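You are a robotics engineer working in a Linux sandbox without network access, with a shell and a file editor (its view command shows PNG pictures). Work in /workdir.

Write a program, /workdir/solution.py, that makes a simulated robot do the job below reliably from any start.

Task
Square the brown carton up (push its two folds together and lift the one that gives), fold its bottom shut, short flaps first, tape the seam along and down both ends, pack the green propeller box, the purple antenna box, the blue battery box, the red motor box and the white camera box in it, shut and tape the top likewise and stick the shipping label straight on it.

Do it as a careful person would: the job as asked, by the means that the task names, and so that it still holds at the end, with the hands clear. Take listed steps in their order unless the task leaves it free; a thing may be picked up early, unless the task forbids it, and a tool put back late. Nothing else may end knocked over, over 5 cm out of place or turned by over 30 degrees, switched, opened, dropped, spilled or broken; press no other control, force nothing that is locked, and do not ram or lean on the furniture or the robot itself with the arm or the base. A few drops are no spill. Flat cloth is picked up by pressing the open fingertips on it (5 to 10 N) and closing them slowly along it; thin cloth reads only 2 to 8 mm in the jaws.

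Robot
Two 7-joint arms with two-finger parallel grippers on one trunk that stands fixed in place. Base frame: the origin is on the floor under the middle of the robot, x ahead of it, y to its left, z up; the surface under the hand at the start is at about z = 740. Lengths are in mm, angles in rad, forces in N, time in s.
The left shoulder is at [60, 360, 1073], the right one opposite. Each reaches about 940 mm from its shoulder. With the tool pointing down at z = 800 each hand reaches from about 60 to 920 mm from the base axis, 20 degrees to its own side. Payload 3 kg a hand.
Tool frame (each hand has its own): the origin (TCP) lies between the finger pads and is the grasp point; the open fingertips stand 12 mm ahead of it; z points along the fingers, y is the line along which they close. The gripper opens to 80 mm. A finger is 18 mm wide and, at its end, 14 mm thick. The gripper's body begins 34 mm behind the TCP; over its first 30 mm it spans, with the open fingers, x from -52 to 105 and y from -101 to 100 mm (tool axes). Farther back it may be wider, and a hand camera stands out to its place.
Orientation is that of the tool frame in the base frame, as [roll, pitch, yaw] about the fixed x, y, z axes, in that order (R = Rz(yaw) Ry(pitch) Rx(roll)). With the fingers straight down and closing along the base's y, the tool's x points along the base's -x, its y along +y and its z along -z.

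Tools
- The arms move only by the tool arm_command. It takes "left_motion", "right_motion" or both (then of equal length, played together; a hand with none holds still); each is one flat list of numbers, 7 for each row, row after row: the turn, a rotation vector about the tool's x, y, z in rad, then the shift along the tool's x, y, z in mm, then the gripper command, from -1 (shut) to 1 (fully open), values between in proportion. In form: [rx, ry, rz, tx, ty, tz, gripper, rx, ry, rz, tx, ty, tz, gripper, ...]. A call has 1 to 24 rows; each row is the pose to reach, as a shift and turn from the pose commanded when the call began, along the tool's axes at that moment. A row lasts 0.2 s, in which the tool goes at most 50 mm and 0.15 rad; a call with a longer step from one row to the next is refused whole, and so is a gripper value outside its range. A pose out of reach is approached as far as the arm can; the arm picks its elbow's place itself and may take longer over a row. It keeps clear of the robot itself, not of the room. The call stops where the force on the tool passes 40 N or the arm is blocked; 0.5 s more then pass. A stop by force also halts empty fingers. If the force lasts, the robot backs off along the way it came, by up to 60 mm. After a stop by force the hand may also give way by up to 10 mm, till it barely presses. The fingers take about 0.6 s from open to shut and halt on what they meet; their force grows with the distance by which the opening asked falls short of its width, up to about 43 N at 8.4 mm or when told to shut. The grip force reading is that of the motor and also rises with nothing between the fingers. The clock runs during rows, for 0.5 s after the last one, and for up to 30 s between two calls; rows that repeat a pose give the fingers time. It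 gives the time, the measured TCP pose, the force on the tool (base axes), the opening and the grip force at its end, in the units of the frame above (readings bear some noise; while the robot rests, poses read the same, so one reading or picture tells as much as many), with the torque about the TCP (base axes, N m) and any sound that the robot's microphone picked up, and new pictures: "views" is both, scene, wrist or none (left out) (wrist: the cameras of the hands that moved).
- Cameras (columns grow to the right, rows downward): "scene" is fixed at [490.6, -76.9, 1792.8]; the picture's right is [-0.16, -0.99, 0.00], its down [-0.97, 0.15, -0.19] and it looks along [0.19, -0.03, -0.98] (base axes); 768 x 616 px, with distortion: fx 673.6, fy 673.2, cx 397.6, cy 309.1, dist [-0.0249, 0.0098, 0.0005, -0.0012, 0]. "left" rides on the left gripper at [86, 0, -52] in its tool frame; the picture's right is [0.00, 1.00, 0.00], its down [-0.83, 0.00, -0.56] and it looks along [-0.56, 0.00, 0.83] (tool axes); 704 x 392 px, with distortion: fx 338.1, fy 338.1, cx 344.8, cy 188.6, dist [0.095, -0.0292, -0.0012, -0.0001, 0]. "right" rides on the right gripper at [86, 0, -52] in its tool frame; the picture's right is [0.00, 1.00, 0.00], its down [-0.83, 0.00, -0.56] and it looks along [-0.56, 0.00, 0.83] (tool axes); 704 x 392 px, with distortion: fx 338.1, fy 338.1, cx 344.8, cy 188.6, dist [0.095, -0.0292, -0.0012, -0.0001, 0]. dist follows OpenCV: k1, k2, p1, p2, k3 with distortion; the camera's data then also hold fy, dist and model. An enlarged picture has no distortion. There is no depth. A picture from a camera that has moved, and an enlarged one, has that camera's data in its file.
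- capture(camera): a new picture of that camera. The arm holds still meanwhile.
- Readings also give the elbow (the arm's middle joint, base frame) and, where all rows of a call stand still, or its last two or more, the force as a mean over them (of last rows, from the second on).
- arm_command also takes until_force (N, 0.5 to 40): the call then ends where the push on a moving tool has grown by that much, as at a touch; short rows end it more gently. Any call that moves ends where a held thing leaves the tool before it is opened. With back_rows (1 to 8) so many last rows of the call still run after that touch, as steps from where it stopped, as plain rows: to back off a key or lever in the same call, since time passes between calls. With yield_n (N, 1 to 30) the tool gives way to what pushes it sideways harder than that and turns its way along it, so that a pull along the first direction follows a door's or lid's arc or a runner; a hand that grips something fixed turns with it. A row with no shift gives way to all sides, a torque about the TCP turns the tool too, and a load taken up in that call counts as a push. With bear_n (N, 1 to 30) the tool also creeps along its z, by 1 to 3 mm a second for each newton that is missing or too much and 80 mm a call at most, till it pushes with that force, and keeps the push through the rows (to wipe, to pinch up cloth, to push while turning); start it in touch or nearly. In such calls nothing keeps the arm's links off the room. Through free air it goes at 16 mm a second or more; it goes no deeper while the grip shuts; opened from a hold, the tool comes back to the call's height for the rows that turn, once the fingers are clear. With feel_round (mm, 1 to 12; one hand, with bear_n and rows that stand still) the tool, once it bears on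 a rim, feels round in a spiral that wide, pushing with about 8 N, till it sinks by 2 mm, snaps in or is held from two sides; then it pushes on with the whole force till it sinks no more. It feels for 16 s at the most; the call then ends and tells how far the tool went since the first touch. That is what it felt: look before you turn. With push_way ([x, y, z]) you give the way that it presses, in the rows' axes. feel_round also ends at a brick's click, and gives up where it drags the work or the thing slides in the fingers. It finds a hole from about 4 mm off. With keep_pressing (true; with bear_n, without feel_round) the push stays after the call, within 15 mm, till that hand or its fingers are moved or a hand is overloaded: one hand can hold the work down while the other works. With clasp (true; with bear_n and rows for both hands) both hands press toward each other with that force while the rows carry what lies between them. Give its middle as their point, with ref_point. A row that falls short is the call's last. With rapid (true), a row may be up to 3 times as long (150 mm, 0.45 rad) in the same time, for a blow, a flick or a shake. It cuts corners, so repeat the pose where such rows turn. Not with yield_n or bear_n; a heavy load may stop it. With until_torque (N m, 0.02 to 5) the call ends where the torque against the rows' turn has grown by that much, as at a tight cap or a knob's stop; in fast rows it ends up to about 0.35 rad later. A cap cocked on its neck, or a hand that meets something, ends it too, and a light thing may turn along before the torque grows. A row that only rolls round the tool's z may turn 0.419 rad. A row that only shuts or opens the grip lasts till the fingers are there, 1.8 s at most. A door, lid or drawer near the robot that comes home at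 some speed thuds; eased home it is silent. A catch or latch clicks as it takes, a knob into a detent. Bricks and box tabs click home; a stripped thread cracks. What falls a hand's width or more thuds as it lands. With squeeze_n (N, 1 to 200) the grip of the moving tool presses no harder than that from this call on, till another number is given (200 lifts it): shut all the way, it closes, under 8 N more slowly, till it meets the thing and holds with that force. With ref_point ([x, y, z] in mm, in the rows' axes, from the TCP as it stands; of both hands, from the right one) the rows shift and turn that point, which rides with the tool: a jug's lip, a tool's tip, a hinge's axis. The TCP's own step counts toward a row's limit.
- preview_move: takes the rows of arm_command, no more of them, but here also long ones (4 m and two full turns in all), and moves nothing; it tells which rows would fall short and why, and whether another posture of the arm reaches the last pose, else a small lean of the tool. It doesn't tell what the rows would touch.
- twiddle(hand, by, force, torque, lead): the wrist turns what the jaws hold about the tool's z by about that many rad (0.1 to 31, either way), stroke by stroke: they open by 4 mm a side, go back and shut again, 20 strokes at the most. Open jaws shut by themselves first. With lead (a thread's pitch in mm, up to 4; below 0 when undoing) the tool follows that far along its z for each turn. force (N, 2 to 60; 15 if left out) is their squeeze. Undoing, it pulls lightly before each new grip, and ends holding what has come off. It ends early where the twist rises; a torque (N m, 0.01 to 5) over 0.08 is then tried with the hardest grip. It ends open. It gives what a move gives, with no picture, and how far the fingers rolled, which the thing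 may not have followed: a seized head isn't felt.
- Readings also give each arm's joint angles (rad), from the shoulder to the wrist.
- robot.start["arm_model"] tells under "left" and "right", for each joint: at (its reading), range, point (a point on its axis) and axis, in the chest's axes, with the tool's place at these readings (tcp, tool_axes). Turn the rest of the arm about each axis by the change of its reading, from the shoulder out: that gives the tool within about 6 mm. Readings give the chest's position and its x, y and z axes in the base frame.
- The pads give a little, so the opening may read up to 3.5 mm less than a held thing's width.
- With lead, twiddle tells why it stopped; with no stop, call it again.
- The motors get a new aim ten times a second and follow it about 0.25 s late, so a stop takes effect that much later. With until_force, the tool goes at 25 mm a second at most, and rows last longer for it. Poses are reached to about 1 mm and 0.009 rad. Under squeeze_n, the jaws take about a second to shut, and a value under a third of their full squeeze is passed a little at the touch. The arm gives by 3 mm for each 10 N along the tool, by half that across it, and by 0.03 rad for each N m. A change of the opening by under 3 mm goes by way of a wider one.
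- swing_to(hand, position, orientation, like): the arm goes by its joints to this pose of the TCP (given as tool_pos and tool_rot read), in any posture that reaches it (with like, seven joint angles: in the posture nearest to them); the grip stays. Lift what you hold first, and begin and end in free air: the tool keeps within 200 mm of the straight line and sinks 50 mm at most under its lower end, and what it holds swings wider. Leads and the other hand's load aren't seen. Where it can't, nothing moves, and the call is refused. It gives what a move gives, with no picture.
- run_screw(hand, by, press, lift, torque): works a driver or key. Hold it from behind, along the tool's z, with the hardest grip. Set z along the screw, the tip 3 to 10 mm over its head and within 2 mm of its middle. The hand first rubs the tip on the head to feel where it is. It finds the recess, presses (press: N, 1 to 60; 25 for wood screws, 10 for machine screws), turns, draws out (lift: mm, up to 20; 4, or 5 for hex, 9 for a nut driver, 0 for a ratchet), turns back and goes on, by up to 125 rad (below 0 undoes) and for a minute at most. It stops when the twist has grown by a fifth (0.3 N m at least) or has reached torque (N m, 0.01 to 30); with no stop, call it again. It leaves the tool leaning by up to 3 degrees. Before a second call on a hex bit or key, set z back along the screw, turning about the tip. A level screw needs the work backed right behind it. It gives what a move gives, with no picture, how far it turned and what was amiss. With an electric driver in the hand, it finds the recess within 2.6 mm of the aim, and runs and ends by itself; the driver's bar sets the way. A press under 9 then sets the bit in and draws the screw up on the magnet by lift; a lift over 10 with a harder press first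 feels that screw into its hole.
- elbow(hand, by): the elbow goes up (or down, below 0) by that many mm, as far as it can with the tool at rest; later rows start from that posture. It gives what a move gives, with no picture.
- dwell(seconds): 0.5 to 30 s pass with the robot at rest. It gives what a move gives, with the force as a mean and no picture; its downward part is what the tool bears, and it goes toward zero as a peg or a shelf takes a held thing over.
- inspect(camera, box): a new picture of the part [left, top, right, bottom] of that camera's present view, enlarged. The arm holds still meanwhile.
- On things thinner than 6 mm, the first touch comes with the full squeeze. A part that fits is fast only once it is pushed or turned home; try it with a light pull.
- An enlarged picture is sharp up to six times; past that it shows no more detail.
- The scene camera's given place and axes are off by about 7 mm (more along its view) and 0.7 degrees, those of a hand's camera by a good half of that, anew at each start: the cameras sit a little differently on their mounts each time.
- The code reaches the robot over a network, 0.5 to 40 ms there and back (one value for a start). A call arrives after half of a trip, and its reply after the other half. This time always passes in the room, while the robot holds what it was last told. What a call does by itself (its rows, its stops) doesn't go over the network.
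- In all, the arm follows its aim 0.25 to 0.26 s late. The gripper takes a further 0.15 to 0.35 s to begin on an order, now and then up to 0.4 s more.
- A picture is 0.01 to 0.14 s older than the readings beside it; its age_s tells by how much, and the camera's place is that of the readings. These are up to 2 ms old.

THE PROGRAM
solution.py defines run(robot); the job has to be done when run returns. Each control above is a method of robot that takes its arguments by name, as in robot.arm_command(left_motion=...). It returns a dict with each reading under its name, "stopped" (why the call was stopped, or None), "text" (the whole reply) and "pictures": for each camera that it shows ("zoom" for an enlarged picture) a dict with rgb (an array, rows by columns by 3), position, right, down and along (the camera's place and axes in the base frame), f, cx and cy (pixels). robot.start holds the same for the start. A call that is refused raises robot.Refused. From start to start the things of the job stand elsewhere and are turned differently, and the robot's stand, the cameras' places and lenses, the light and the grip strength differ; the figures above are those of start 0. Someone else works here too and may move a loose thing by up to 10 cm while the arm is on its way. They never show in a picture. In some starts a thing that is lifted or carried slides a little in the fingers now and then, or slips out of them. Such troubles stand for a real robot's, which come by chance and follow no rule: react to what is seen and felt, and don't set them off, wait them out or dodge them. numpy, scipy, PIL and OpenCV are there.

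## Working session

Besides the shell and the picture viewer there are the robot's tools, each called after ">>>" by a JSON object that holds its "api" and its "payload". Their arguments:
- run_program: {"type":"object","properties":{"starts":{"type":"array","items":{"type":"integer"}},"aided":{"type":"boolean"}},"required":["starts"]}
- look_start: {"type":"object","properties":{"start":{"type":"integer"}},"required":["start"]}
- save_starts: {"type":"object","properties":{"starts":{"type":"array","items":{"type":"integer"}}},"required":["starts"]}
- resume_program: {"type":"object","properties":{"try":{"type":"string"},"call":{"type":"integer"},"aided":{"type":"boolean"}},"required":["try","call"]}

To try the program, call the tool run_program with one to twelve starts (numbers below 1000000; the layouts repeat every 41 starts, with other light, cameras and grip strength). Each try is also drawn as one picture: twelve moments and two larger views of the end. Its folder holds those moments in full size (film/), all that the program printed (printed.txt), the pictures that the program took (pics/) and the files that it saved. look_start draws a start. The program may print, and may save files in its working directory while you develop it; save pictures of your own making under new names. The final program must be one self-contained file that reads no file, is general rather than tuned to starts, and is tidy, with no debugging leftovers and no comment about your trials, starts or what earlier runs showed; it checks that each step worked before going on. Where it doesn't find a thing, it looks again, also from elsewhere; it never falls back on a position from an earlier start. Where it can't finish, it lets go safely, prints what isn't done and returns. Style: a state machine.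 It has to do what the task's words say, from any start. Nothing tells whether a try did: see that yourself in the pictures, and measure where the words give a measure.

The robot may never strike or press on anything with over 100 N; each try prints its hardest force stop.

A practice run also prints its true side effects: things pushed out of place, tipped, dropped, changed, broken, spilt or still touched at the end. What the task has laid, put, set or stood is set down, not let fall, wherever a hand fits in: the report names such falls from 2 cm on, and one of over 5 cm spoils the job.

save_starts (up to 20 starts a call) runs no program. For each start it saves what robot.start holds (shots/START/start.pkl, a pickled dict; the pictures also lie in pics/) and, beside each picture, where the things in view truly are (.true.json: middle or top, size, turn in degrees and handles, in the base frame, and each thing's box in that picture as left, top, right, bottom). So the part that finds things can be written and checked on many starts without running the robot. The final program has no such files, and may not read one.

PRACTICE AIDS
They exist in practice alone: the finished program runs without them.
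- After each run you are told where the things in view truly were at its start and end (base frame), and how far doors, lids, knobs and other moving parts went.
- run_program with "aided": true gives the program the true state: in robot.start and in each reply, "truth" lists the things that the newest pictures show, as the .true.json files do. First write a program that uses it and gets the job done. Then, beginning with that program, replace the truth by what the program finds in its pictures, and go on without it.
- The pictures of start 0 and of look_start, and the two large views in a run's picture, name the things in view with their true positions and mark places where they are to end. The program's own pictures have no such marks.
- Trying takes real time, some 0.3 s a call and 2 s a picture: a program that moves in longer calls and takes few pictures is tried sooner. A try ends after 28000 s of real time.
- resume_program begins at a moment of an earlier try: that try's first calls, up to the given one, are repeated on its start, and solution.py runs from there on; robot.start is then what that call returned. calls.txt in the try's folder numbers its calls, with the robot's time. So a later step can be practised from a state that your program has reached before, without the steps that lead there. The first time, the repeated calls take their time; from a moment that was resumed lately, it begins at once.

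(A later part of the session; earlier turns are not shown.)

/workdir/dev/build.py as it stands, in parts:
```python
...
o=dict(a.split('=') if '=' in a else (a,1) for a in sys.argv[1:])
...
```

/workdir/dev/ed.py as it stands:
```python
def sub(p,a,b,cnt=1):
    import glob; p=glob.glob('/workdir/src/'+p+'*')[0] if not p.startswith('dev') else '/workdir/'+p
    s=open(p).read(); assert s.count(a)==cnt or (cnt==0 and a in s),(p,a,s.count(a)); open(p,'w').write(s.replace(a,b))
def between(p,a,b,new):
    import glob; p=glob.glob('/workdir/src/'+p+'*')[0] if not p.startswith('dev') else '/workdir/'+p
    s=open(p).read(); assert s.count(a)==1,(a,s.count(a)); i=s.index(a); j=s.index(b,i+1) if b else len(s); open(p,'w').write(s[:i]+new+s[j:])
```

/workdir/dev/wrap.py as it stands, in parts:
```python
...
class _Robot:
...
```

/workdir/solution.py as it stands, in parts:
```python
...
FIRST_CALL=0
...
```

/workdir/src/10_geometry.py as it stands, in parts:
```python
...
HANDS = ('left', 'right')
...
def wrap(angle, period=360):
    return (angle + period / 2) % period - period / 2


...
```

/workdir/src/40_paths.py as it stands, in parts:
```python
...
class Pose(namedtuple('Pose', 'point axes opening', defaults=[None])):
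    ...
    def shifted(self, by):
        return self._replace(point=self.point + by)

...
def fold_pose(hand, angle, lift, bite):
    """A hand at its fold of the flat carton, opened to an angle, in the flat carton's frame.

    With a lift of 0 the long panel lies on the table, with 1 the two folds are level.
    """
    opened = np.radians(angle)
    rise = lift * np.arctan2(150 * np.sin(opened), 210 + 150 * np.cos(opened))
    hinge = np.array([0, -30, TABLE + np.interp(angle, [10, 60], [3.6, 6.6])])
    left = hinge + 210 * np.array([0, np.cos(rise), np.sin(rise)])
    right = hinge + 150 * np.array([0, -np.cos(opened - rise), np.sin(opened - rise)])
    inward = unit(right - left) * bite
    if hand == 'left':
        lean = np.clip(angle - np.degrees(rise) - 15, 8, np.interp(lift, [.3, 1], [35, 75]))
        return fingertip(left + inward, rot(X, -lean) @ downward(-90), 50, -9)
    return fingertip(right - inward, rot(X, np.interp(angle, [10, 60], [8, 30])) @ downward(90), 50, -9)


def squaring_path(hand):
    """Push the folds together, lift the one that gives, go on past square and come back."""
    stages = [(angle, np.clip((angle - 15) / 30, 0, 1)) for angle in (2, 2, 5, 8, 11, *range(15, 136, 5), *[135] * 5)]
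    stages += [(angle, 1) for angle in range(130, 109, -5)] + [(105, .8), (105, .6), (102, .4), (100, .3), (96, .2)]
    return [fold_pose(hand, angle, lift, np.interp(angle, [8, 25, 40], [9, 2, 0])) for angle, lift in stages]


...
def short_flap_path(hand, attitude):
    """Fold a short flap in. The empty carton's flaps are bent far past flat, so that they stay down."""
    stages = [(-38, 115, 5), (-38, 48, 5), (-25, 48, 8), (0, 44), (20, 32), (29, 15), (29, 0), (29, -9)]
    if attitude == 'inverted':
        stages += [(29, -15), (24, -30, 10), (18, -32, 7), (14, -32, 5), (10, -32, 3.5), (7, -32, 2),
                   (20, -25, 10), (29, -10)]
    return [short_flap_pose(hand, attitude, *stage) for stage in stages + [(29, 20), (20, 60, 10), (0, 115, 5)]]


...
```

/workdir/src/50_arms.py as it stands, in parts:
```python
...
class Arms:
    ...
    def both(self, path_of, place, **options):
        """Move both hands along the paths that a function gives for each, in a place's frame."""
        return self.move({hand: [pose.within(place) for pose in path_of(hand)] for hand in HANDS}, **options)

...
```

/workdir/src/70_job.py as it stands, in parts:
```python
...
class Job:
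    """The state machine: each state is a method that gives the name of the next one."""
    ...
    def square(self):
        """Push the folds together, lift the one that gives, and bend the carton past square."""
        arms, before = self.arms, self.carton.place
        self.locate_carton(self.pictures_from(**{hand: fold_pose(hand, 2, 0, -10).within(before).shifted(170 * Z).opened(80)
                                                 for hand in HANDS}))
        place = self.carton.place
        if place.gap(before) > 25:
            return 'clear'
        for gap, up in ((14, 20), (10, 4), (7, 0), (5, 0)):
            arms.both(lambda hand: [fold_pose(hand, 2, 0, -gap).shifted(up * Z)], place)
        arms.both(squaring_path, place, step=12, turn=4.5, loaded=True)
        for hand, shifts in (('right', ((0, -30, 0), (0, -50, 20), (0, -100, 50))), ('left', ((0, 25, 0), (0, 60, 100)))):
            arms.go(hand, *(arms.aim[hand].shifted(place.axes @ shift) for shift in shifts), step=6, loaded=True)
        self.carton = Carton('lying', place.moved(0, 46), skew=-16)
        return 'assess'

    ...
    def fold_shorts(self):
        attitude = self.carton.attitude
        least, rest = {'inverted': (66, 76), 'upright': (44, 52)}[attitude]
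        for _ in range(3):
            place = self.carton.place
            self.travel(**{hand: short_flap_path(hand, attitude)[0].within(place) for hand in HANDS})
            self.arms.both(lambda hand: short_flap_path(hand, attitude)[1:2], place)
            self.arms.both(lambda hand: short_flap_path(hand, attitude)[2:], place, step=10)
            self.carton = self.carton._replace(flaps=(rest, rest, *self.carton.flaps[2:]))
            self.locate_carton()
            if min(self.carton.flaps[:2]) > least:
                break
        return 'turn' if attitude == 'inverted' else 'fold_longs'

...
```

```bash
cd /workdir; cat src/10_geometry.py src/20_shapes.py src/50_arms.py
```

```text
"""Erect a flat carton, tape its bottom, pack five boxes, tape its top and label it.

Lengths are in mm, angles in degrees and forces in N, in the robot's base frame.
The file has five parts: geometry, shapes of the things, vision, arms, and the job's state machine.
"""
import functools
import itertools
import math
from collections import Counter, namedtuple

import cv2
import numpy as np
from scipy.spatial.transform import Rotation

# ---------------------------------------------------------------- geometry

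X, Y, Z = np.eye(3)
TABLE = 740.0
HANDS = ('left', 'right')
SIDE = {'left': 1, 'right': -1}


def unit(v):
    v = np.asarray(v, float)
    return v / np.linalg.norm(v, axis=-1, keepdims=True)


def rot(axis, degrees):
    """The matrix of a turn about a unit axis."""
    x, y, z = axis
    c, s = math.cos(math.radians(degrees)), math.sin(math.radians(degrees))
    k = 1 - c
    return np.array([[c + x * x * k, x * y * k - z * s, x * z * k + y * s],
                     [x * y * k + z * s, c + y * y * k, y * z * k - x * s],
                     [x * z * k - y * s, y * z * k + x * s, c + z * z * k]])


def wrap(angle, period=360):
    return (angle + period / 2) % period - period / 2


def at_height(point, z):
    return np.array([point[0], point[1], z], float)


class Place(namedtuple('Place', 'x y yaw')):
    """A place and heading on the table. Calling it maps local x, y and the height z to the base frame."""

    @property
    def axes(self):
        cos, sin = math.cos(math.radians(self.yaw)), math.sin(math.radians(self.yaw))
        return np.array([[cos, -sin, 0], [sin, cos, 0], [0, 0, 1]])

    @property
    def xy(self):
        return np.array([self.x, self.y])

    def __call__(self, x=0.0, y=0.0, z=0.0):
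        return self.all(np.array([x, y, z], float))

    def all(self, points):
        return points @ self.axes.T + [self.x, self.y, 0]

    def local(self, point):
        return (np.asarray(point) - self()) @ self.axes

    def moved(self, x=0.0, y=0.0, turn=0.0):
        return Place(*self(x, y)[:2], self.yaw + turn)

    def toward(self, other, share):
        return Place(*(np.array(self) + (np.array(other) - self) * share))

    def gap(self, other):
        return float(np.linalg.norm(self.xy - other.xy))


class Block:
    """A cuboid, given by its centre, half sizes and axes."""

    def __init__(self, centre, half, axes=np.eye(3), colour=None):
        self.centre, self.half = np.asarray(centre, float), np.asarray(half, float)
        self.axes, self.colour = axes, colour

    @classmethod
    def spanning(cls, xs, ys, zs, colour=None):
        ends = np.sort(np.array([xs, ys, zs], float))
        return cls(ends.mean(1), (ends[:, 1] - ends[:, 0]) / 2, colour=colour)

    def carried(self, origin, axes):
        return Block(origin + axes @ self.centre, self.half, axes @ self.axes, self.colour)

    def grown(self, by):
        return Block(self.centre, np.maximum(self.half + by, 0.1), self.axes, self.colour)

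    def corners(self):
        return self.centre + (CORNERS * self.half) @ self.axes.T

    def edges(self):
        return self.corners()[EDGES]

    def distance(self, points):
        """Signed distance of points from the surface."""
        out = np.abs((points - self.centre) @ self.axes) - self.half
        return np.linalg.norm(np.maximum(out, 0), axis=-1) + np.minimum(out.max(-1), 0)

    def blocks_sight(self, eye, points, reach=1.0):
        """Whether the lines from the eye to the points pass through, within that share of their length."""
        start, way = (eye - self.centre) @ self.axes, (points - eye) @ self.axes
        way = np.where(np.abs(way) < 1e-9, 1e-9, way)
        a, b = (-self.half - start) / way, (self.half - start) / way
        enter, leave = np.minimum(a, b).max(-1), np.maximum(a, b).min(-1)
        return (enter < leave) & (enter < reach) & (leave > 0)


CORNERS = np.array(list(itertools.product((-1, 1), repeat=3)))
EDGES = np.array([(i, i | bit) for i in range(8) for bit in (1, 2, 4) if not i & bit])


def sample_lines(lines, spacing):
    """Points along line segments, as (segment number, share of its length)."""
    counts = np.round(np.linalg.norm(lines[:, 1] - lines[:, 0], axis=1) / spacing).astype(int)
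    which = np.repeat(np.arange(len(lines)), counts)
    share = (np.arange(len(which)) - np.repeat(np.cumsum(counts) - counts, counts) + 0.5) / counts[which]
    return which, share


def points_on(lines, which, share):
    return lines[which, 0] + (lines[which, 1] - lines[which, 0]) * share[:, None]


def outline(corners):
    corners = np.asarray(corners, float)
    return list(zip(corners, np.roll(corners, -1, 0)))


def circle(x, y, z, radius, count=20):
    turn = np.linspace(0, 2 * np.pi, count, endpoint=False)
    return np.column_stack([x + radius * np.cos(turn), y + radius * np.sin(turn), np.full(count, z)])


# ---------------------------------------------------------------- shapes of the things

CARD = 3.6                      # thickness of the card
HALF_LONG, HALF_SHORT = 106.8, 76.8     # from the carton's middle to the middle of a wall
FLAP = 75.0
LONG_HINGE, SHORT_HINGE = 50.5, 46.9    # from half the walls' height to the flaps' hinges
MIDDLE = {'inverted': TABLE + 126.2, 'upright': TABLE + 52.2}    # half the walls' height
BOXES = {'green': (104, 36, 24), 'purple': (88, 28, 26), 'blue': (72, 38, 32),
         'red': (44, 44, 34), 'white': (40, 40, 32)}
LABEL_HEIGHT = TABLE + 75
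GUN_HEIGHT = TABLE + 29


class Shape:
    """What a thing looks like about its place: solid blocks, further edges and spots of known colour."""

    def __init__(self, blocks=(), lines=(), spots=(), hull=None, spacing=8):
        self.blocks, self.spots, self.spacing = list(blocks), list(spots), spacing
        self.lines = np.concatenate([b.edges() for b in blocks] + [np.reshape(lines, (-1, 2, 3))])
        self.hull = self.blocks if hull is None else hull


def box_shape(colour, size):
    length, width, height = size
    return Shape([Block([0, 0, TABLE + height / 2], [length / 2, width / 2, height / 2], colour=colour)], spacing=4)


def flat_shape():
    """The folded carton: the short panel lies on top at +y, the long one at -y."""
    low, high = TABLE + 7.5, TABLE + 12
    lines = [([-125.5, -180, high], [125.5, -180, high]), ([-122, 180, low], [122, 180, low])]
    for s in (-1, 1):
        lines += [([s * 125.5, -180, high], [s * 125.5, 28, high]), ([s * 122, 32, high - 2], [s * 122, 180, low])]
        lines += [([s * 52, y, high - 1], [s * 122, y, high - 1]) for y in (28, 28, 32, 32)]
    inside = [(x, y, high) for x in (-105, 0, 105) for y in (-160, -60, 80, 160)]
    return Shape(lines=lines, spots=[('brown', np.array(inside, float))],
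                 hull=[Block.spanning((-126, 126), (-183, 183), (TABLE, high + 1))])


def carton_shape(attitude, flaps=(0, 0, 0, 0), skew=0.0):
    """The opened carton, its long walls along x when it stands and along y when it lies.

    The upper flaps at -x, +x, -y and +y, the first four blocks, are bent inward by the given angles.
    """
    lean = rot(Z, -skew)
    sides = [(X * s * HALF_LONG, lean @ rot(Z, 90 - 90 * s), 73, SHORT_HINGE) for s in (-1, 1)]
    sides += [(lean @ Y * s * HALF_SHORT, rot(Z, 90 * s), 105, LONG_HINGE) for s in (-1, 1)]
    below = 0 if attitude == 'upright' else FLAP
    blocks = []
    for (centre, axes, half, hinge), angle in zip(sides, flaps):
        bent = rot(Y, -angle)
        blocks.append(Block(Z * hinge + bent @ Z * FLAP / 2, (CARD / 2, half, FLAP / 2), bent).carried(centre, axes))
    for centre, axes, half, hinge in sides:
        blocks.append(Block(centre - Z * below / 2, (CARD / 2, half + 2, hinge + below / 2), axes))
    if attitude == 'lying':
        middle = TABLE + CARD / 2 + HALF_SHORT * np.cos(np.radians(skew))
        return Shape([b.carried(Z * middle, np.column_stack([Y, Z, X])) for b in blocks], spacing=10)
    return Shape([b.carried(Z * MIDDLE[attitude], np.eye(3)) for b in blocks], spacing=10)


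def gun_shape():
    """The tape gun on its side, nose along +x."""
    top = TABLE + 54
    handle = Block.spanning((-152, -25), (-28.6, -6.6), (GUN_HEIGHT - 13, GUN_HEIGHT + 13), 'red')
    lines = outline(circle(36, 8, top, 54)) + outline(circle(36, 8, top, 37)) + outline(circle(142, -51, top, 12, 10))
    spots = [('red', circle(36, 8, top, 27, 12)), ('orange', circle(36, 8, top, 46, 12))]
    hull = [handle, Block.spanning((-50, 154), (-64, -15), (TABLE, top + 4)),
            Block.spanning((-18, 90), (-15, 62), (TABLE, top + 4))]
    return Shape([handle], lines, spots, hull, spacing=6)


def feeder_shape():
    """The label on its feeder, the free end at -x."""
    body = Block.spanning((-18, 88), (-58, 58), (TABLE, LABEL_HEIGHT - 1.5))
    label = Block.spanning((-50, 50), (-31, 31), (LABEL_HEIGHT - 0.2, LABEL_HEIGHT), 'white')
    beside = [(x, y, LABEL_HEIGHT) for x, y in ((0, 45), (0, -45), (40, 45), (40, -45), (70, 35), (70, 0), (70, -35))]
    return Shape([body, label], spots=[('dark', np.array(beside))], spacing=6,
                 hull=[Block.spanning((-27, 91), (-60, 60), (TABLE, LABEL_HEIGHT)), label])


def label_shape(z):
    return Shape([Block([0, 0, z], [50, 31, .1], colour='white')], spacing=5)


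def board_shape():
    """The instruction board, its foot along y at x = 0."""
    axes = rot(Y, 28)
    face = Block(Z * TABLE + axes @ [1, 0, 148], (1, 210, 148), axes, 'white')
    return Shape([face], spacing=12, hull=[face.grown(2), Block.spanning((100, 193), (-210, 210), (TABLE, TABLE + 200))])


def shirts_shape():
    pile = Block.spanning((-122, 122), (-108, 108), (TABLE, TABLE + 62), 'orange')
    return Shape([pile], spacing=15, hull=[pile.grown(6)])


def pads_shape(opening):
    """Edges of the dark finger pads, in the tool's frame."""
    lines = []
    for s in (-1, 1):
        face, back = s * (opening / 2 + 2), s * (opening / 2 + 9.2)
        lines += [([9.2, back, 9.3], [9.2, back, -4.3]), ([9.2, back - s * .3, -4.3], [-9.2, back - s * .3, -4.3]),
                  ([9.2, face, 10], [9.2, back - s, 10]), ([-9.2, face, -4.3], [-9.2, back, -4.3])]
    return np.array(lines, float)


def finger_blocks(opening):
    """The fingers, a little enlarged, in the tool's frame."""
    blocks = []
    for s in (-1, 1):
        face = opening / 2
        blocks += [Block.spanning((-11, 11), (s * (face - 2), s * (face + 16)), (-8, 13)),
                   Block.spanning((-12, 12), (s * (face + 4), s * (face + 22)), (-14, -2)),
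                   Block.spanning((-12, 12), (s * (face + 6), s * (face + 29)), (-36, -9))]
    return blocks


# ---------------------------------------------------------------- arms

REST = {hand: Pose(np.array([500, -120 + 460 * SIDE[hand], HIGH]), downward(-60 * SIDE[hand]), 80) for hand in HANDS}


class Trouble(Exception):
    """A step did not go as it should."""


class Arms:
    """Moves the hands along poses given in the base frame."""

    def __init__(self, robot):
        self.robot, self.reply = robot, robot.start
        self.aim = {hand: self.pose(hand) for hand in HANDS}

    def pose(self, hand):
        axes = Rotation.from_euler('xyz', self.reply[hand + '_tool_rot']).as_matrix()
        return Pose(np.array(self.reply[hand + '_tool_pos'], float), axes, self.opening(hand))

    def opening(self, hand):
        return self.reply[hand + '_opening']

    def force(self, hand):
        return np.array(self.reply.get(hand + '_mean force', self.reply[hand + '_contact_force']))

    def _resume_from_reading(self, hand):
        self.aim[hand] = self.pose(hand).opened(self.aim[hand].opening)

    def _rows(self, paths, step, turn):
        """Cut the paths into rows. Paths with equally many poses keep in step."""
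        legs = {}
        for hand, path in paths.items():
            legs[hand], last = [], self.aim[hand]
            for pose in path:
                pose = pose.opened(last.opening) if pose.opening is None else pose
                way = Rotation.from_matrix(last.axes.T @ pose.axes).as_rotvec()
                count = max(np.linalg.norm(pose.point - last.point) / step, np.degrees(np.linalg.norm(way)) / turn, 1)
                legs[hand].append((last, pose, way, math.ceil(count)))
                last = pose
        in_step = len({len(path) for path in paths.values()}) == 1
        rows = {hand: [] for hand in paths}
        for hand in paths:
            for k, (last, pose, way, count) in enumerate(legs[hand]):
                count = max(other[k][3] for other in legs.values()) if in_step else count
                for share in np.arange(1, count + 1) / count:
                    rows[hand].append(Pose(last.point + (pose.point - last.point) * share,
                                           last.axes @ Rotation.from_rotvec(way * share).as_matrix(), pose.opening))
        length = max(len(r) for r in rows.values())
        return {hand: r + r[-1:] * (length - len(r)) for hand, r in rows.items()}, length

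    def move(self, paths, step=48, turn=8.4, loaded=False, **options):
        """Follow a path of poses with each given hand. Tells whether a force that was asked for ended it.

        In free air the move also makes up for the arm's present error; a loaded move keeps the arm's tension.
        """
        if not loaded:
            for hand in paths:
                self._resume_from_reading(hand)
        rows, length = self._rows(paths, step, turn)
        for first in range(0, length, 24):
            motions = {}
            for hand in paths:
                start, numbers = self.aim[hand], []
                for row in rows[hand][first:first + 24]:
                    numbers += [*Rotation.from_matrix(start.axes.T @ row.axes).as_rotvec(),
                                *(row.point - start.point) @ start.axes, np.clip(row.opening / 40 - 1, -1, 1)]
                    self.aim[hand] = row
                motions[hand + '_motion'] = [float(n) for n in numbers]
            self.reply = self.robot.arm_command(**motions, **options)
            stopped = self.reply['stopped']
            for hand in paths:
                short = np.linalg.norm(self.pose(hand).point - self.aim[hand].point)
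                if stopped or 'bear_n' in options or short > 25:
                    self._resume_from_reading(hand)
                if short > 25 and not stopped and 'bear_n' not in options:
                    raise Trouble(f'the {hand} hand fell {short:.0f} mm short')
            if stopped and 'as was asked' in stopped:
                return True
            if stopped:
                raise Trouble(stopped)
        return False

    def go(self, hand, *path, **options):
        return self.move({hand: path}, **options)

    def both(self, path_of, place, **options):
        """Move both hands along the paths that a function gives for each, in a place's frame."""
        return self.move({hand: [pose.within(place) for pose in path_of(hand)] for hand in HANDS}, **options)

    def touch(self, hand, pose, force, **options):
        return self.go(hand, pose, until_force=force, step=3, loaded=True, **options)

    def bear(self, hand, path, way, force, **options):
        """Follow a path while pressing along a way with a force."""
        push_way = [float(n) for n in way @ self.pose(hand).axes]
        self.go(hand, *path, bear_n=force, push_way=push_way, **options)

    def grip(self, hand, opening, **options):
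        """Work the fingers where the hand is. Gives the opening that they reach."""
        self.go(hand, *[self.aim[hand].opened(opening)] * 3, loaded=True, **options)
        return self.opening(hand)

    def rise(self, hands, height):
        paths = {hand: [drawn_in(hand, self.pose(hand).raised(height).opened(None))] for hand in hands
                 if self.pose(hand).point[2] < height - 15}
        if paths:
            self.move(paths)

    def joints(self, hand):
        return np.array(self.reply[hand + '_joint angles'])

    def _turning_path(self, hand, pose):
        """A straight path to a pose, along which the wrist's joints turn evenly."""
        start, first, last = self.pose(hand), self.joints(hand), easy_posture(hand, pose)[0]
        forearms = [Rotation.from_matrix(p.axes) * wrist_turn(hand, q).inv() for p, q in ((start, first), (pose, last))]
        sway = (forearms[0].inv() * forearms[1]).as_rotvec()
        path = []
        for share in np.arange(1, 6) / 5:
            turn = forearms[0] * Rotation.from_rotvec(sway * share) * wrist_turn(hand, first + (last - first) * share)
            path.append(Pose(start.point + (pose.point - start.point) * share, turn.as_matrix(), pose.opening))
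        return path

    def _awkward(self, hand):
        """Whether the arm is in a posture from which it may not follow: shoulder wound up or wrist turned over."""
        joints, easy = self.joints(hand), easy_posture(hand, self.pose(hand))[0]
        return abs(joints[2]) > 2.2 or joints[5] < -.2 and abs(joints[4] - easy[4]) > 1.2

    def travel(self, poses, height=HIGH):
        """Bring hands to poses by way of a safe height."""
        for last_try in (False, True):
            self.rise(poses, height)
            for hand in poses:
                if self._awkward(hand):
                    self.swing(hand)
            self.move({hand: self._turning_path(hand, drawn_in(hand, pose.raised(height))) + [pose]
                       for hand, pose in poses.items()})
            if last_try or all(self.joints(hand)[5] > -.2 or not self._awkward(hand) for hand in poses):
                break

    def swing(self, hand):
        """Go by the joints into the easy posture, well out on the hand's own side."""
        aside = REST[hand].shifted(50 * Z)
        self.reply = self.robot.swing_to(
            hand=hand, position=[float(n) for n in aside.point],
            orientation=[float(n) for n in Rotation.from_matrix(aside.axes).as_euler('xyz')],
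            like=[float(n) for n in easy_posture(hand, aside)[0]])
        self._resume_from_reading(hand)
        if self.reply['stopped']:
            raise Trouble(self.reply['stopped'])
```

```bash
cd /workdir; grep -n "def " dev/base0.py; cat dev/s.sh; cat dev/lg.sh; cat dev/build.py; cat dev/wrap.py
```

```text
4:def unit(v):
6:def frame(z,x):
8:def rot(axis,deg): return Rot.from_rotvec(unit(axis)*np.radians(deg)).as_matrix()
12:    def __init__(s,robot):
15:    def pose(s,h):
17:    def force(s,h): return np.array(s.last[h+'_contact_force'])
18:    def path(s,h,pts,step=40,turn=.13):
28:    def play(s,rows,views='none',**kw):
48:    def go(s,h,*pts,step=40,turn=.13,keep=False,**kw):
51:    def both(s,l,r,step=40,turn=.13,keep=False,**kw):
54:    def swing(s,h,p,R,like=None):
58:    def show(s,tag=''):
61:    def look(s,h,eye,target,upv):
66:def things(rep):
69:def T(rep):
71:def snap(robot,cam='scene',tag='',keys=()):
78:def tip(p,R,x=0,y=0,z=12):
80:def Fs(A,tag="",hs=("left","right")):
84:def side(h,a,psi=0):
86:def carry(A,c0,az0,c1,az1,half,psi0=0,psi1=0,lift=15,a=68):
87:    def P(h,c,gap,psi,az,op=60):
90:    def to(seq,**kw): A.both([P('left',*q) for q in seq],[P('right',*q) for q in seq],**kw)
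98:def gunpose(roller,d,m,grip=-50):
101:def tapes(t):
104:def ccentre(t):
106:def yawop(A,c0,c1,top,reach=76.8,lift=6):
107:    def P(c,a,z,op): W=rot(Z,a); return c+W@[-reach,0,0]+Z*z,W@RR,op
113:def longs(A,c,W,hz):
114:    def P(h,th,r,off=0,up=0,a=65):
118:    def to(seq,**kw):
124:def getgun(A,gc,yaw):
131:def centre(t):
135:def tape(A,c,W,top,held=False):
137:    def H(z,op=80,s=80): return tip(c+d*s+Z*z,W@DOWN)+(op,)
139:    def G(*seq,**kw):
155:    def bear(s,m,b,want,k):
163:    def H2(z,out=0): return tip(c+W@[10,55+out,z],W@side('left',65),-9)+(50,)
179:def putgun(A,gc,yaw):
184:def flippose(h,c,gap,W,psi,op=60):
187:def flip(A,c0,W0,c1,W1,sg):
189:    def to(seq,**kw): A.both([flippose('left',*q) for q in seq],[flippose('right',*q) for q in seq],**kw)
197:def flappose(h,c,W,hz,th,r,a,inner,off=0,op=6):
201:def openlongs(A,c,W,far=150):
202:    def to(seq,**kw):
210:def packone(A,name,xy,yaw,c,W,px,py,e,beta):
225:def topshorts(A,c,W,hz=840,a=22):
226:    def P(h,i,z,roll=15):
229:    def to(seq,**kw):
236:def raiselongs(A,c,W,hz=844):
237:    def to(seq,**kw):
244:def shift(A,c0,W0,c1,W1):
246:    def to(seq,**kw): A.both([flippose('left',*q) for q in seq],[flippose('right',*q) for q in seq],**kw)
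252:def shift(A,c0,W0,c1,W1):
254:    def to(seq,**kw): A.both([flippose('left',*q) for q in seq],[flippose('right',*q) for q in seq],**kw)
259:def hand(az,beta=0): return rot(Z,az)@rot(Y,beta)@DOWN
260:def azof(R): return np.degrees(np.arctan2(R[1,1],R[0,1]))-90
261:def turnto(A,p,az,beta=0,op=None):
264:def stage(A,name,xy,az,xy1,az1):
269:def pack2(A,name,xy,az,px,py,paz,beta,over=13,e=0):
#!/bin/bash
# s.sh run [from call] : summary
for r in $1; do echo "== $r"; awk -v a=${2:-0} '{ if ($1 ~ /^[0-9]+$/) n=$1; if (n>=a) print }' runs/$r/log.txt | grep -v '^    \|^  File\|^Traceback' | awk '$1 !~ /^[0-9]+$/ || $3=="swing_to" || (/STOP/ && !/as was asked/) || /SOUND/' | sed -E 's/, /,/g; s/ q\[[^]]*\]//g; s/\.0([],])/\1/g; s/^STATE ([a-z_]+) call ([0-9]+) t/@\1 \2 t/; s/^ +//' | cut -c1-200 | awk '/^@/ {printf "%s; ",$0; next} {print}'; echo; done
#!/bin/bash
# lg.sh run from to : compact call lines
awk -v a=$2 -v b=$3 '{ if ($1 ~ /^[0-9]+$/) n=$1; if (n>=a && n<=b) print }' runs/$1/log.txt | sed -E 's/ q\[[^]]*\]//g; s/, /,/g; s/  +/ /g' | cut -c1-${4:-220}
"""build.py [final] [stop=state:n] [max=n] [resume=runs/xxx:call]"""
import sys,glob,json
o=dict(a.split('=') if '=' in a else (a,1) for a in sys.argv[1:])
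s=''.join(open(f).read()+('\n' if i else '\n') for i,f in enumerate(sorted(glob.glob('/workdir/src/[1-9]*.py'))))
import re
s=re.sub(r'\n{4,}','\n\n\n',s).rstrip('\n')+'\n'
if 'final' not in o:
    saved=[]; first=0
    if 'resume' in o:
        d,c=o['resume'].split(':'); first=int(c)
        saved=[x for x in map(json.loads,open(f'/workdir/{d}/states.jsonl')) if x[0]==first][0 if 'firststate' in o else -1]
        if 'state' in o: saved[1]=o['state']
    st=o.get('stop','none:1').split(':')
    s+=f"\nSAVED={saved!r}\nFIRST_CALL={first}\nSTOP_AT=[{st[0]!r},{int(st[1]) if len(st)>1 else 1}]\nMAX_TROUBLE={int(o.get('max',99))}\n"+open('/workdir/dev/wrap.py').read()
open('/workdir/solution.py','w').write(s); compile(s,'solution.py','exec'); print(len(s.splitlines()),'lines')


# ======== development logging (not part of the final program)
import json as _json, time as _time, hashlib as _hl, traceback as _tb, sys as _sys
from numpy import array
_LOG = open('log.txt', 'w')
def _log(*a): print(*a, file=_LOG, flush=True)
def _r(v, n=1): return np.round(np.array(v, float), n).tolist()
class _Robot:
    def __init__(s, robot):
        s._r, s.start, s.Refused, s.n, s.t, s.truth = robot, robot.start, robot.Refused, FIRST_CALL, 0, {}
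    def __getattr__(s, name):
        def call(**kw):
            r = getattr(s._r, name)(**kw); s.n += 1; s.t = r.get('time', s.t)
            f = _sys._getframe(1); st = []
            while f and f.f_code.co_name != 'run':
                st.append('%s:%d' % (f.f_code.co_name, f.f_lineno)); f = f.f_back
            st = [x for x in st[::-1] if not x.startswith(('move:', 'go:', '_', '<', 'wrapped'))]
            t = '%d t%.0f %s %s' % (s.n, s.t, name if name != 'arm_command' else '', '>'.join(st))
            if name == 'capture':
                tr = r.get('truth') or []
                s.truth.update({x['name'].replace('brown carton', 'c'): x for x in tr})
                open('truth.jsonl', 'a').write(_json.dumps([s.n, kw['camera'], tr, s.job_state()]) + '\n')
                t += ' ' + kw['camera']
            else:
                for h in HANDS:
                    if h + '_motion' in kw or kw.get('hand') == h:
                        t += ' | %s %s F%s o%.1f q%s' % (h[0].upper(), _r(r[h + '_tool_pos']), _r(r[h + '_contact_force']), r[h + '_opening'], _r(r[h + '_joint angles'], 2))
                if r.get('stopped'): t += ' STOP ' + r['stopped'][:110]
                if r.get('sound'): t += ' SOUND ' + str(r['sound'])
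            _log(t)
            return r
        return call
    def job_state(s):
        j = s.job
        return {'mounts': {h: [m.tolist() for m in v] for h, v in j.eyes.mounts.items()}, 'wood': {h: v.tolist() for h, v in j.eyes.wood.items()},
                'carton': j.carton and [j.carton.attitude, list(j.carton.place), list(j.carton.flaps), j.carton.skew], 'open': {h: j.arms.opening(h) for h in HANDS}}
def _true_carton(T):
    try:
        v = T['c']; out = 'true y%.0f t%s ' % (v['yaw'], v.get('tilt'))
        w = [np.array(T[k]['centre']) for k in ('c left wall', 'c right wall') if k in T]
        if len(w) == 2: out += 'mid%s ' % _r((w[0] + w[1])[:2] / 2)
        return out + ' '.join('%s=%g' % (''.join(x[0] for x in n.split()[1:]), v['now']) for n, v in sorted(T.items()) if 'now' in v and abs(v['now']) > 3)
    except KeyError: return ''
def _wrap(cls, name, after):
    old = getattr(cls, name)
    def wrapped(self, *a, **k):
        t0 = _time.process_time(); r = old(self, *a, **k); after(self, a, r, _time.process_time() - t0); return r
    setattr(cls, name, wrapped)
def _fc(j, a, r, t):
    _log('     fit', r[0].attitude, _r(r[0].place), _r(r[0].flaps, 0), 'skew %.1f ev %.2f rad %d cpu %.1f' % (r[0].skew, r[1], a[2], t)); j._ev = max(getattr(j, '_ev', 0), r[1])
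_wrap(Job, 'fit_carton', _fc)
def _lc(j, a, r, t):
    c = j.carton; _log('   FIT', c.attitude[:3], _r(c.place), *([] if c.attitude == 'flat' else [[int(x) for x in c.flaps], 'sk%.0f' % c.skew]), 'ev %.2f cpu %.0f' % (j._ev, t), _true_carton(j.robot.truth)); j._ev = 0
_wrap(Job, 'locate_carton', _lc)
def _rec(j, a, r, t):
    n = a[0]; tr = [v for k, v in j.robot.truth.items() if k.startswith({'gun': 'red tape', 'feeder': 'shipping', 'red': 'red motor'}.get(n, n))]
    p = j.table.places.get(n); e = [999]
    if r and tr: e = [*(p.xy - tr[0]['centre'][:2]), wrap(p.yaw - tr[0]['yaw'], 90)]
    _log('     rec' if max(np.abs(e)) < 4 else '   REC', n, r, _r(p or []), 'err', _r(e), 'cpu %.1f' % t, 'true', tr and (tr[0]['centre'], tr[0]['yaw'] + 90 * (n != 'gun'), tr[0].get('tilt')))
_wrap(Job, 'recognise', _rec)
_wrap(Table, 'rearrangement', lambda j, a, r, t: _log('   MOVE', r.name, r.hand, r.lifted, _r(r.pose.point), _r(r.place), 'cpu %.1f' % t))
_wrap(Table, 'choose_squaring_place', lambda j, a, r, t: _log('   PLAN edge', j.edge, 'spot', _r(j.spot), 'sq', _r(r), {k: _r(j.places[k], 0) for k in ('board', 'shirts')}))
_wrap(Eyes, 'trim', lambda j, a, r, t: _log('     MOUNT', a[0], _r(np.degrees(Rotation.from_matrix(j.mounts[a[0]][0]).as_rotvec()), 2), _r(j.mounts[a[0]][1])))
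_wrap(Eyes, 'mount', lambda j, a, r, t: _log('     MOUNT0' if r else '   MOUNT0', a[0], r, _r(np.degrees(Rotation.from_matrix(j.mounts[a[0]][0]).as_rotvec()), 2), _r(j.mounts[a[0]][1])))
def _wrapf(name, fmt):
    old = globals()[name]
    def wrapped(*a, **k):
        r = old(*a, **k); s = fmt(a, r)
        if s: _log('    ' if name == 'sure' else '  ', name, s)
        return r
    globals()[name] = wrapped
_wrapf('sure', lambda a, r: a[0] and '%s e%.2f c%.2f s%.2f' % (_r(a[0].place), a[0].edges, a[0].colour, a[0].seen))
_wrapf('tape_cover', lambda a, r: '%.2f' % r)
_wrapf('area_inside', lambda a, r: r and '%s %d' % (a[1], r))
def _snapshot(j):
    with np.printoptions(threshold=10 ** 9, precision=6, linewidth=10 ** 9):
        return repr({'job': {k: getattr(j, k) for k in ('carton', 'squaring_place', 'route', 'loads', 'clasping', 'todo')}, 'eyes': {'mounts': j.eyes.mounts, 'wood': j.eyes.wood},
                     'table': {k: getattr(j.table, k) for k in ('edge', 'sizes', 'places', 'spot')}, 'arms': {'aim': j.arms.aim}})
class _Stop(BaseException): pass
def _state(name):
    old = getattr(Job, name)
    def wrapped(j):
        if name == STOP_AT[0]:
            STOP_AT[1] -= 1
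        open('states.jsonl', 'a').write(_json.dumps([j.robot.n, name, _snapshot(j)]) + '\n')
        if name == STOP_AT[0] and STOP_AT[1] <= 0: raise _Stop
        _log('STATE', name, 'call', j.robot.n, 't %.0f' % j.robot.t)
        try: return old(j)
        except Exception as e:
            _log('TROUBLE', name, repr(e)); _TR.append(1)
            if len(_TR) > MAX_TROUBLE: print('dev stop:', name, e, 'call', j.robot.n); _log(_tb.format_exc()); raise _Stop
            raise
    setattr(Job, name, wrapped)
_TR = []
for _n in [n for n in vars(Job)][list(vars(Job)).index('survey'):]:
    if callable(vars(Job)[_n]) and not _n.startswith('_'): _state(_n)
def run(robot):
    r = _Robot(robot); j = r.job = Job(r)
    if SAVED:
        d = eval(SAVED[2])
        for k, o in (('job', j), ('eyes', j.eyes), ('table', j.table), ('arms', j.arms)): vars(o).update(d[k])
    try: j.run(*SAVED[1:2])
    except _Stop: pass
    except Exception: _log(_tb.format_exc()); print(_tb.format_exc()[-600:])
    print('end t %.0f calls %d' % (r.t, r.n))
```

```bash
cd /workdir; bash dev/lg.sh 048_start3 80 108 2>&1 | cut -c1-260
```

```text
80 t146 capture assess:1750>locate_carton:1504>pictures_from:1481>look:740>capture:733 right
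 fit inverted [489.3,-215.4,115.1] [-2.0,-4.0,-1.0,-2.0] skew -0.0 ev 0.49 rad 0 cpu 1.5
 fit lying [463.2,-109.2,-3.6] [7.0,-14.0,5.0,-11.0] skew -5.5 ev 0.14 rad 0 cpu 0.2
 fit inverted [489.3,-215.4,115.0] [-2.0,-4.0,-1.0,-2.0] skew 0.0 ev 0.48 rad 0 cpu 1.3
 FIT inv [489.3,-215.4,115.1] [-1,-3,0,-1] sk-0 ev 0.49 cpu 3 true y-65 t90 mid[489.0,-214.0] bw=91.6 lw=88.4 rw=88.4
STATE fold_shorts call 80 t 146
81 t150 fold_shorts:1773>travel:1477>travel:1210>rise:1186 | L [489.7,39.1,1111.2] F[0.3,-1.0,0.9] o79.4 | R [490.1,-467.7,1109.3] F[0.4,-0.3,-0.6] o80.0
82 t155 fold_shorts:1773>travel:1477>travel:1214 | L [411.1,-47.8,1032.8] F[-0.4,-0.3,-0.6] o79.4 | R [568.7,-384.2,1038.2] F[0.6,1.0,-0.4] o80.0
83 t156 fold_shorts:1774>both:1167 | L [412.1,-47.7,970.5] F[0.6,0.9,-0.7] o79.4 | R [568.2,-382.3,968.2] F[0.8,0.2,-0.3] o80.0
84 t161 fold_shorts:1775>both:1167 | L [437.5,-106.1,907.1] F[-0.3,-0.6,2.0] o79.4 | R [538.9,-323.8,905.0] F[0.3,0.3,0.9] o80.0
85 t165 fold_shorts:1775>both:1167 | L [423.9,-80.3,1038.3] F[-0.2,-0.5,0.1] o79.4 | R [551.5,-349.6,1038.2] F[0.0,-0.8,0.0] o80.0
86 t166 fold_shorts:1777>locate_carton:1504>pictures_from:1480>travel:1477>travel:1210>rise:1186 | L [424.2,-81.1,1109.9] F[-0.6,0.2,0.4] o79.4 | R [551.1,-350.8,1111.3] F[0.6,0.6,0.3] o80.0
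87 t170 fold_shorts:1777>locate_carton:1504>pictures_from:1480>travel:1477>travel:1214 | L [489.5,-40.6,1157.1] F[0.1,-1.2,0.2] o79.4 | R [490.2,-389.6,1155.2] F[-0.3,0.1,-0.1] o80.0
88 t170 capture fold_shorts:1777>locate_carton:1504>pictures_from:1481>look:740>capture:733 left
89 t170 capture fold_shorts:1777>locate_carton:1504>pictures_from:1481>look:740>capture:733 right
 fit inverted [489.8,-214.0,115.7] [89.0,79.0,-1.0,0.0] skew 0.5 ev 0.56 rad 0 cpu 1.7
 FIT inv [489.8,-214.0,115.7] [88,79,0,0] sk1 ev 0.56 cpu 2 true y-64 t90 mid[488.5,-214.0] bw=91.8 lbf=79.8 lw=88.2 rbf=88.3 rw=88.2
STATE turn call 89 t 170
90 t175 turn:1789>travel:1477>travel:1214 | L [499.4,340.0,1111.4] F[-0.8,0.5,-0.1] o79.4 | R [559.8,-180.0,1040.9] F[-0.3,0.1,1.0] o50.1
91 t175 turn:1790>pick_up:1558 | R [560.8,-182.1,1013.3] F[0.1,-0.3,-0.1] o50.1
92 t176 turn:1790>pick_up:1559 | R [559.1,-180.9,1004.6] F[0.3,0.3,0.1] o50.1
93 t178 turn:1790>pick_up:1560 | R [559.1,-180.9,979.3] F[-0.5,0.4,-0.9] o50.1
94 t179 turn:1790>pick_up:1562>grip:1179 | R [559.2,-180.8,979.5] F[-1.0,0.3,0.2] o3.1
95 t184 turn:1793 | R [520.6,-286.1,980.3] F[-0.7,0.5,-1.0] o3.1
96 t185 turn:1795>grip:1179 | R [520.8,-286.1,980.3] F[0.3,-0.2,0.2] o40.1
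97 t186 turn:1797>locate_carton:1504>pictures_from:1480>travel:1477>travel:1210>rise:1186 | R [521.1,-285.9,1110.2] F[0.1,-0.1,-1.2] o40.1
98 t189 turn:1797>locate_carton:1504>pictures_from:1480>travel:1477>travel:1214 | L [489.1,-38.9,1158.0] F[-0.1,1.7,-0.3] o79.4 | R [490.9,-389.3,1157.5] F[-0.1,1.4,0.1] o80.1
99 t189 capture turn:1797>locate_carton:1504>pictures_from:1481>look:740>capture:733 left
100 t189 capture turn:1797>locate_carton:1504>pictures_from:1481>look:740>capture:733 right
 fit inverted [492.6,-215.8,25.0] [90.0,80.0,-1.0,1.0] skew 3.6 ev 0.59 rad 0 cpu 1.8
 FIT inv [492.6,-215.8,25.0] [89,79,-1,0] sk4 ev 0.59 cpu 2 true y-155 t90 mid[492.0,-217.5] bw=92.6 lbf=79.6 lw=87.4 rbf=88.3 rw=87.4
STATE turn call 100 t 189
STATE fold_longs call 100 t 189
101 t197 fold_longs:1827>close:1810>travel:1477>travel:1214 | L [502.4,-42.6,1112.1] F[1.2,0.0,-0.5] o5.5 | R [622.0,-323.8,1112.2] F[-1.0,-0.7,-0.3] o5.6
102 t198 fold_longs:1827>close:1810>travel:1477>travel:1214 | L [502.4,-42.3,1049.4] F[-0.2,0.5,-0.9] o5.5 | R [630.1,-320.2,1050.2] F[-0.1,0.3,0.4] o5.6
103 t199 fold_longs:1827>close:1811 | L [511.4,-60.6,969.4] F[0.1,-0.6,0.1] o5.5 | R [624.3,-301.6,966.9] F[-0.8,-0.8,-1.0] o5.6
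104 t200 fold_longs:1827>close:1812 | L [520.5,-80.6,966.1] F[-1.0,-0.5,-0.1] o5.5 | R [613.8,-283.2,966.6] F[-0.6,-1.3,-0.1] o5.6
105 t202 fold_longs:1827>close:1813 | L [537.4,-116.5,963.2] F[-3.4,4.6,3.8] o5.8 | R [603.4,-258.4,965.0] F[3.5,-3.2,2.1] o5.7 STOP stopped in row 8 (left hand): the force on the tool passed its limit at 55 N (the readi
TROUBLE fold_longs Trouble('stopped in row 8 (left hand): the force on the tool passed its limit at 55 N (the readings are from after the stop); the commanded pose is now the measured one')
106 t203 let_go:1646>withdraw:1632 | R [611.5,-277.1,984.4] F[-0.7,-0.5,0.0] o5.8
107 t204 let_go:1646>withdraw:1632 | L [527.8,-97.0,983.3] F[0.4,-0.6,-1.0] o5.7
108 t205 let_go:1646>unload:1639>grip:1179 | R [611.4,-277.3,984.1] F[0.2,-0.1,0.0] o11.6
```

```bash
cd /workdir; bash dev/lg.sh 048_start21 86 94 300; bash dev/lg.sh 048_start21 108 116 300;  bash dev/lg.sh 048_start3 55 64 300
```

```text
86 t136 square:1727>pictures_from:1480>travel:1477>travel:1214 | L [441.9,-44.1,924.9] F[-1.0,0.9,1.3] o80.1 | R [443.0,-444.9,930.3] F[-0.7,0.2,-0.3] o80.3
87 t136 capture square:1727>pictures_from:1481>look:740>capture:733 left
88 t136 capture square:1727>pictures_from:1481>look:740>capture:733 right
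 fit flat [444.4,-243.0,0.9] [0.0,0.0,0.0,0.0] skew 0.0 ev 0.39 rad 0 cpu 0.4
 FIT fla [444.4,-243.0,0.9] ev 0.39 cpu 0 true y-89 t0 mid[442.5,-242.0] bw=178
89 t138 square:1733>both:1167 | L [440.5,-38.4,774.2] F[-0.9,-0.8,0.7] o49.9 | R [445.8,-446.4,779.0] F[0.0,0.8,0.9] o50.2
90 t138 square:1733>both:1167 | L [443.4,-41.3,757.8] F[0.0,0.6,1.8] o49.9 | R [447.9,-444.5,763.9] F[-0.4,0.0,0.0] o50.2
91 t140 square:1733>both:1167 | L [441.8,-45.8,753.6] F[1.3,-0.7,0.7] o49.9 | R [447.2,-441.4,759.8] F[0.1,0.1,0.3] o50.2 STOP stopped in row 1 (left hand): the force on the tool passed its limit at 40 N (the readings are from after the 
TROUBLE square Trouble('stopped in row 1 (left hand): the force on the tool passed its limit at 40 N (the readings are from after the stop); the commanded pose is now the measured one')
92 t140 let_go:1646>withdraw:1632 | R [447.7,-446.1,796.2] F[1.0,-0.2,0.1] o50.2
93 t141 let_go:1646>withdraw:1632 | L [442.3,-40.5,788.5] F[0.4,-1.0,-0.3] o49.9
94 t142 let_go:1646>unload:1639>grip:1179 | R [447.5,-446.3,796.0] F[-0.2,0.7,-0.4] o50.2
108 t161 capture square:1727>pictures_from:1481>look:740>capture:733 right
 fit flat [441.5,-242.1,0.4] [0.0,0.0,0.0,0.0] skew 0.0 ev 0.46 rad 0 cpu 0.3
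 FIT fla [441.5,-242.1,0.4] ev 0.46 cpu 0 true y-89 t0 mid[442.5,-242.0] bw=178
109 t164 square:1733>both:1167 | L [439.3,-36.9,771.7] F[0.0,-0.2,-0.7] o50.2 | R [446.4,-448.8,779.4] F[0.2,-0.2,-1.2] o50.0
110 t164 square:1733>both:1167 | L [439.1,-41.3,758.9] F[0.1,0.6,0.3] o50.2 | R [440.9,-442.0,763.5] F[0.3,-0.1,-0.1] o50.0
111 t165 square:1733>both:1167 | L [440.5,-44.7,753.8] F[-0.2,-0.4,0.1] o50.2 | R [442.1,-438.2,759.4] F[-1.1,-0.5,0.6] o50.0
112 t166 square:1733>both:1167 | L [441.0,-46.2,753.9] F[-0.6,0.1,0.1] o50.2 | R [441.9,-438.2,760.5] F[-0.2,-1.4,-0.6] o50.0
113 t171 square:1734>both:1167 | L [440.6,-82.1,868.1] F[1.0,1.3,-0.4] o49.9 | R [441.3,-380.8,871.1] F[-1.4,-2.2,-1.1] o50.1
114 t176 square:1734>both:1167 | L [440.1,-84.8,867.5] F[-0.5,1.5,-0.2] o50.0 | R [442.3,-334.0,896.0] F[-0.8,-2.5,2.7] o50.1
115 t179 square:1734>both:1167 | L [441.1,-48.7,779.9] F[-1.0,0.5,-0.8] o49.8 | R [441.3,-290.9,906.8] F[-0.4,-2.2,13.5] o50.1
116 t184 square:1736 | R [440.4,-388.8,955.8] F[0.7,-0.6,-0.2] o50.1
55 t88 capture square:1727>pictures_from:1481>look:740>capture:733 right
 fit flat [461.7,-154.4,-1.1] [0.0,0.0,0.0,0.0] skew 0.0 ev 0.50 rad 0 cpu 0.4
 FIT fla [461.7,-154.4,-1.1] ev 0.50 cpu 0 true y-91 t0 mid[461.0,-156.5] bw=178
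56 t90 square:1733>both:1167 | L [466.4,50.7,775.1] F[-0.5,0.5,-0.5] o49.5 | R [459.0,-358.6,779.4] F[-0.9,0.0,-0.8] o50.1
57 t91 square:1733>both:1167 | L [466.1,45.5,758.6] F[-0.6,0.4,0.0] o49.5 | R [458.7,-356.1,764.3] F[0.0,-0.2,-1.0] o50.1
58 t92 square:1733>both:1167 | L [465.0,42.3,753.4] F[-0.2,0.2,0.0] o49.5 | R [456.7,-351.3,758.8] F[0.6,0.8,-0.3] o50.1
59 t93 square:1733>both:1167 | L [464.8,40.9,754.3] F[-0.4,-0.1,-0.3] o49.5 | R [457.8,-350.7,760.2] F[0.8,-0.6,0.4] o50.1
60 t98 square:1734>both:1167 | L [464.2,5.2,867.7] F[-0.5,2.3,-0.6] o49.6 | R [458.2,-293.0,867.6] F[0.1,-1.1,0.0] o50.1
61 t103 square:1734>both:1167 | L [464.8,2.6,866.1] F[-0.1,0.2,-0.7] o49.5 | R [460.6,-247.3,893.7] F[0.1,0.1,-0.3] o50.1
62 t106 square:1734>both:1167 | L [465.0,40.3,776.8] F[0.7,5.4,0.3] o49.5 | R [460.6,-203.7,903.6] F[0.5,-2.8,5.4] o50.2
63 t111 square:1736 | R [458.2,-302.7,952.9] F[0.0,0.3,1.0] o50.0
64 t116 square:1736 | L [466.7,99.0,876.8] F[1.5,0.1,-1.1] o49.5
STATE assess call 64 t 116
```

```bash
cd /workdir; cat > /tmp/e.py <<'EOF'
exec(open('dev/ed.py').read())
sub('40',"(2, 2, 5, 8, 11, *range(15, 136, 5), *[135] * 5)]","(2, 2, 5, 8, 11, *range(15, 136, 5))]")
sub('40',"np.interp(angle, [10, 60], [3.6, 6.6])","np.interp(angle, [10, 60], [4.0, 6.6])")
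sub('70',"for gap, up in ((14, 20), (10, 4), (7, 0), (5, 0)):\n            arms.both(lambda hand: [fold_pose(hand, 2, 0, -gap).shifted(up * Z)], place)",
"for gap, up, step in ((14, 20, 48), (10, 5, 10), (7, 1.5, 3), (5, 0, 2)):\n            arms.both(lambda hand: [fold_pose(hand, 2, 0, -gap).shifted(up * Z)], place, step=step)")
sub('40',"(10, -32, 3.5), (7, -32, 2),\n                   (20, -25, 10), (29, -10)]","(10, -32, 3.5), (6, -32, 2),\n                   *[(2, -32, 0)] * 4, (20, -25, 10), (29, -10)]")
sub('70',"{'inverted': (66, 76), 'upright': (44, 52)}","{'inverted': (84, 90), 'upright': (44, 52)}")
EOF
python /tmp/e.py
python - <<'EOF'
import re
s=open('/workdir/dev/build.py').read()
s=s.replace('''        d,c=o['resume'].split(':'); first=int(c)
        saved=[x for x in map(json.loads,open(f'/workdir/{d}/states.jsonl')) if x[0]==first][0 if 'firststate' in o else -1]
        if 'state' in o: saved[1]=o['state']
''','''        for one in o['resume'].split(','):
            d,c=one.split(':'); first=int(c)
            if not d.startswith('runs'): d='runs/'+d
            x=[x for x in map(json.loads,open(f'/workdir/{d}/states.jsonl')) if x[0]==first][0 if 'firststate' in o else -1]
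            if 'state' in o: x[1]=o['state']
            saved.append(x)
''')
open('/workdir/dev/build.py','w').write(s)
s=open('/workdir/dev/wrap.py').read()
s=s.replace('''    r = _Robot(robot); j = r.job = Job(r)
    if SAVED:
''','''    global SAVED, FIRST_CALL
    if SAVED:
        SAVED = min(SAVED, key=lambda x: sum(np.linalg.norm(eval(x[2])['arms']['aim'][h].point - robot.start[h + '_tool_pos']) for h in HANDS)); FIRST_CALL = SAVED[0]
    r = _Robot(robot); j = r.job = Job(r)
    if SAVED:
''')
open('/workdir/dev/wrap.py','w').write(s)
EOF
python dev/build.py max=0 stop=take_gun:1 resume=048_start3:80,048_start10:81
```

```text
2153 lines
```

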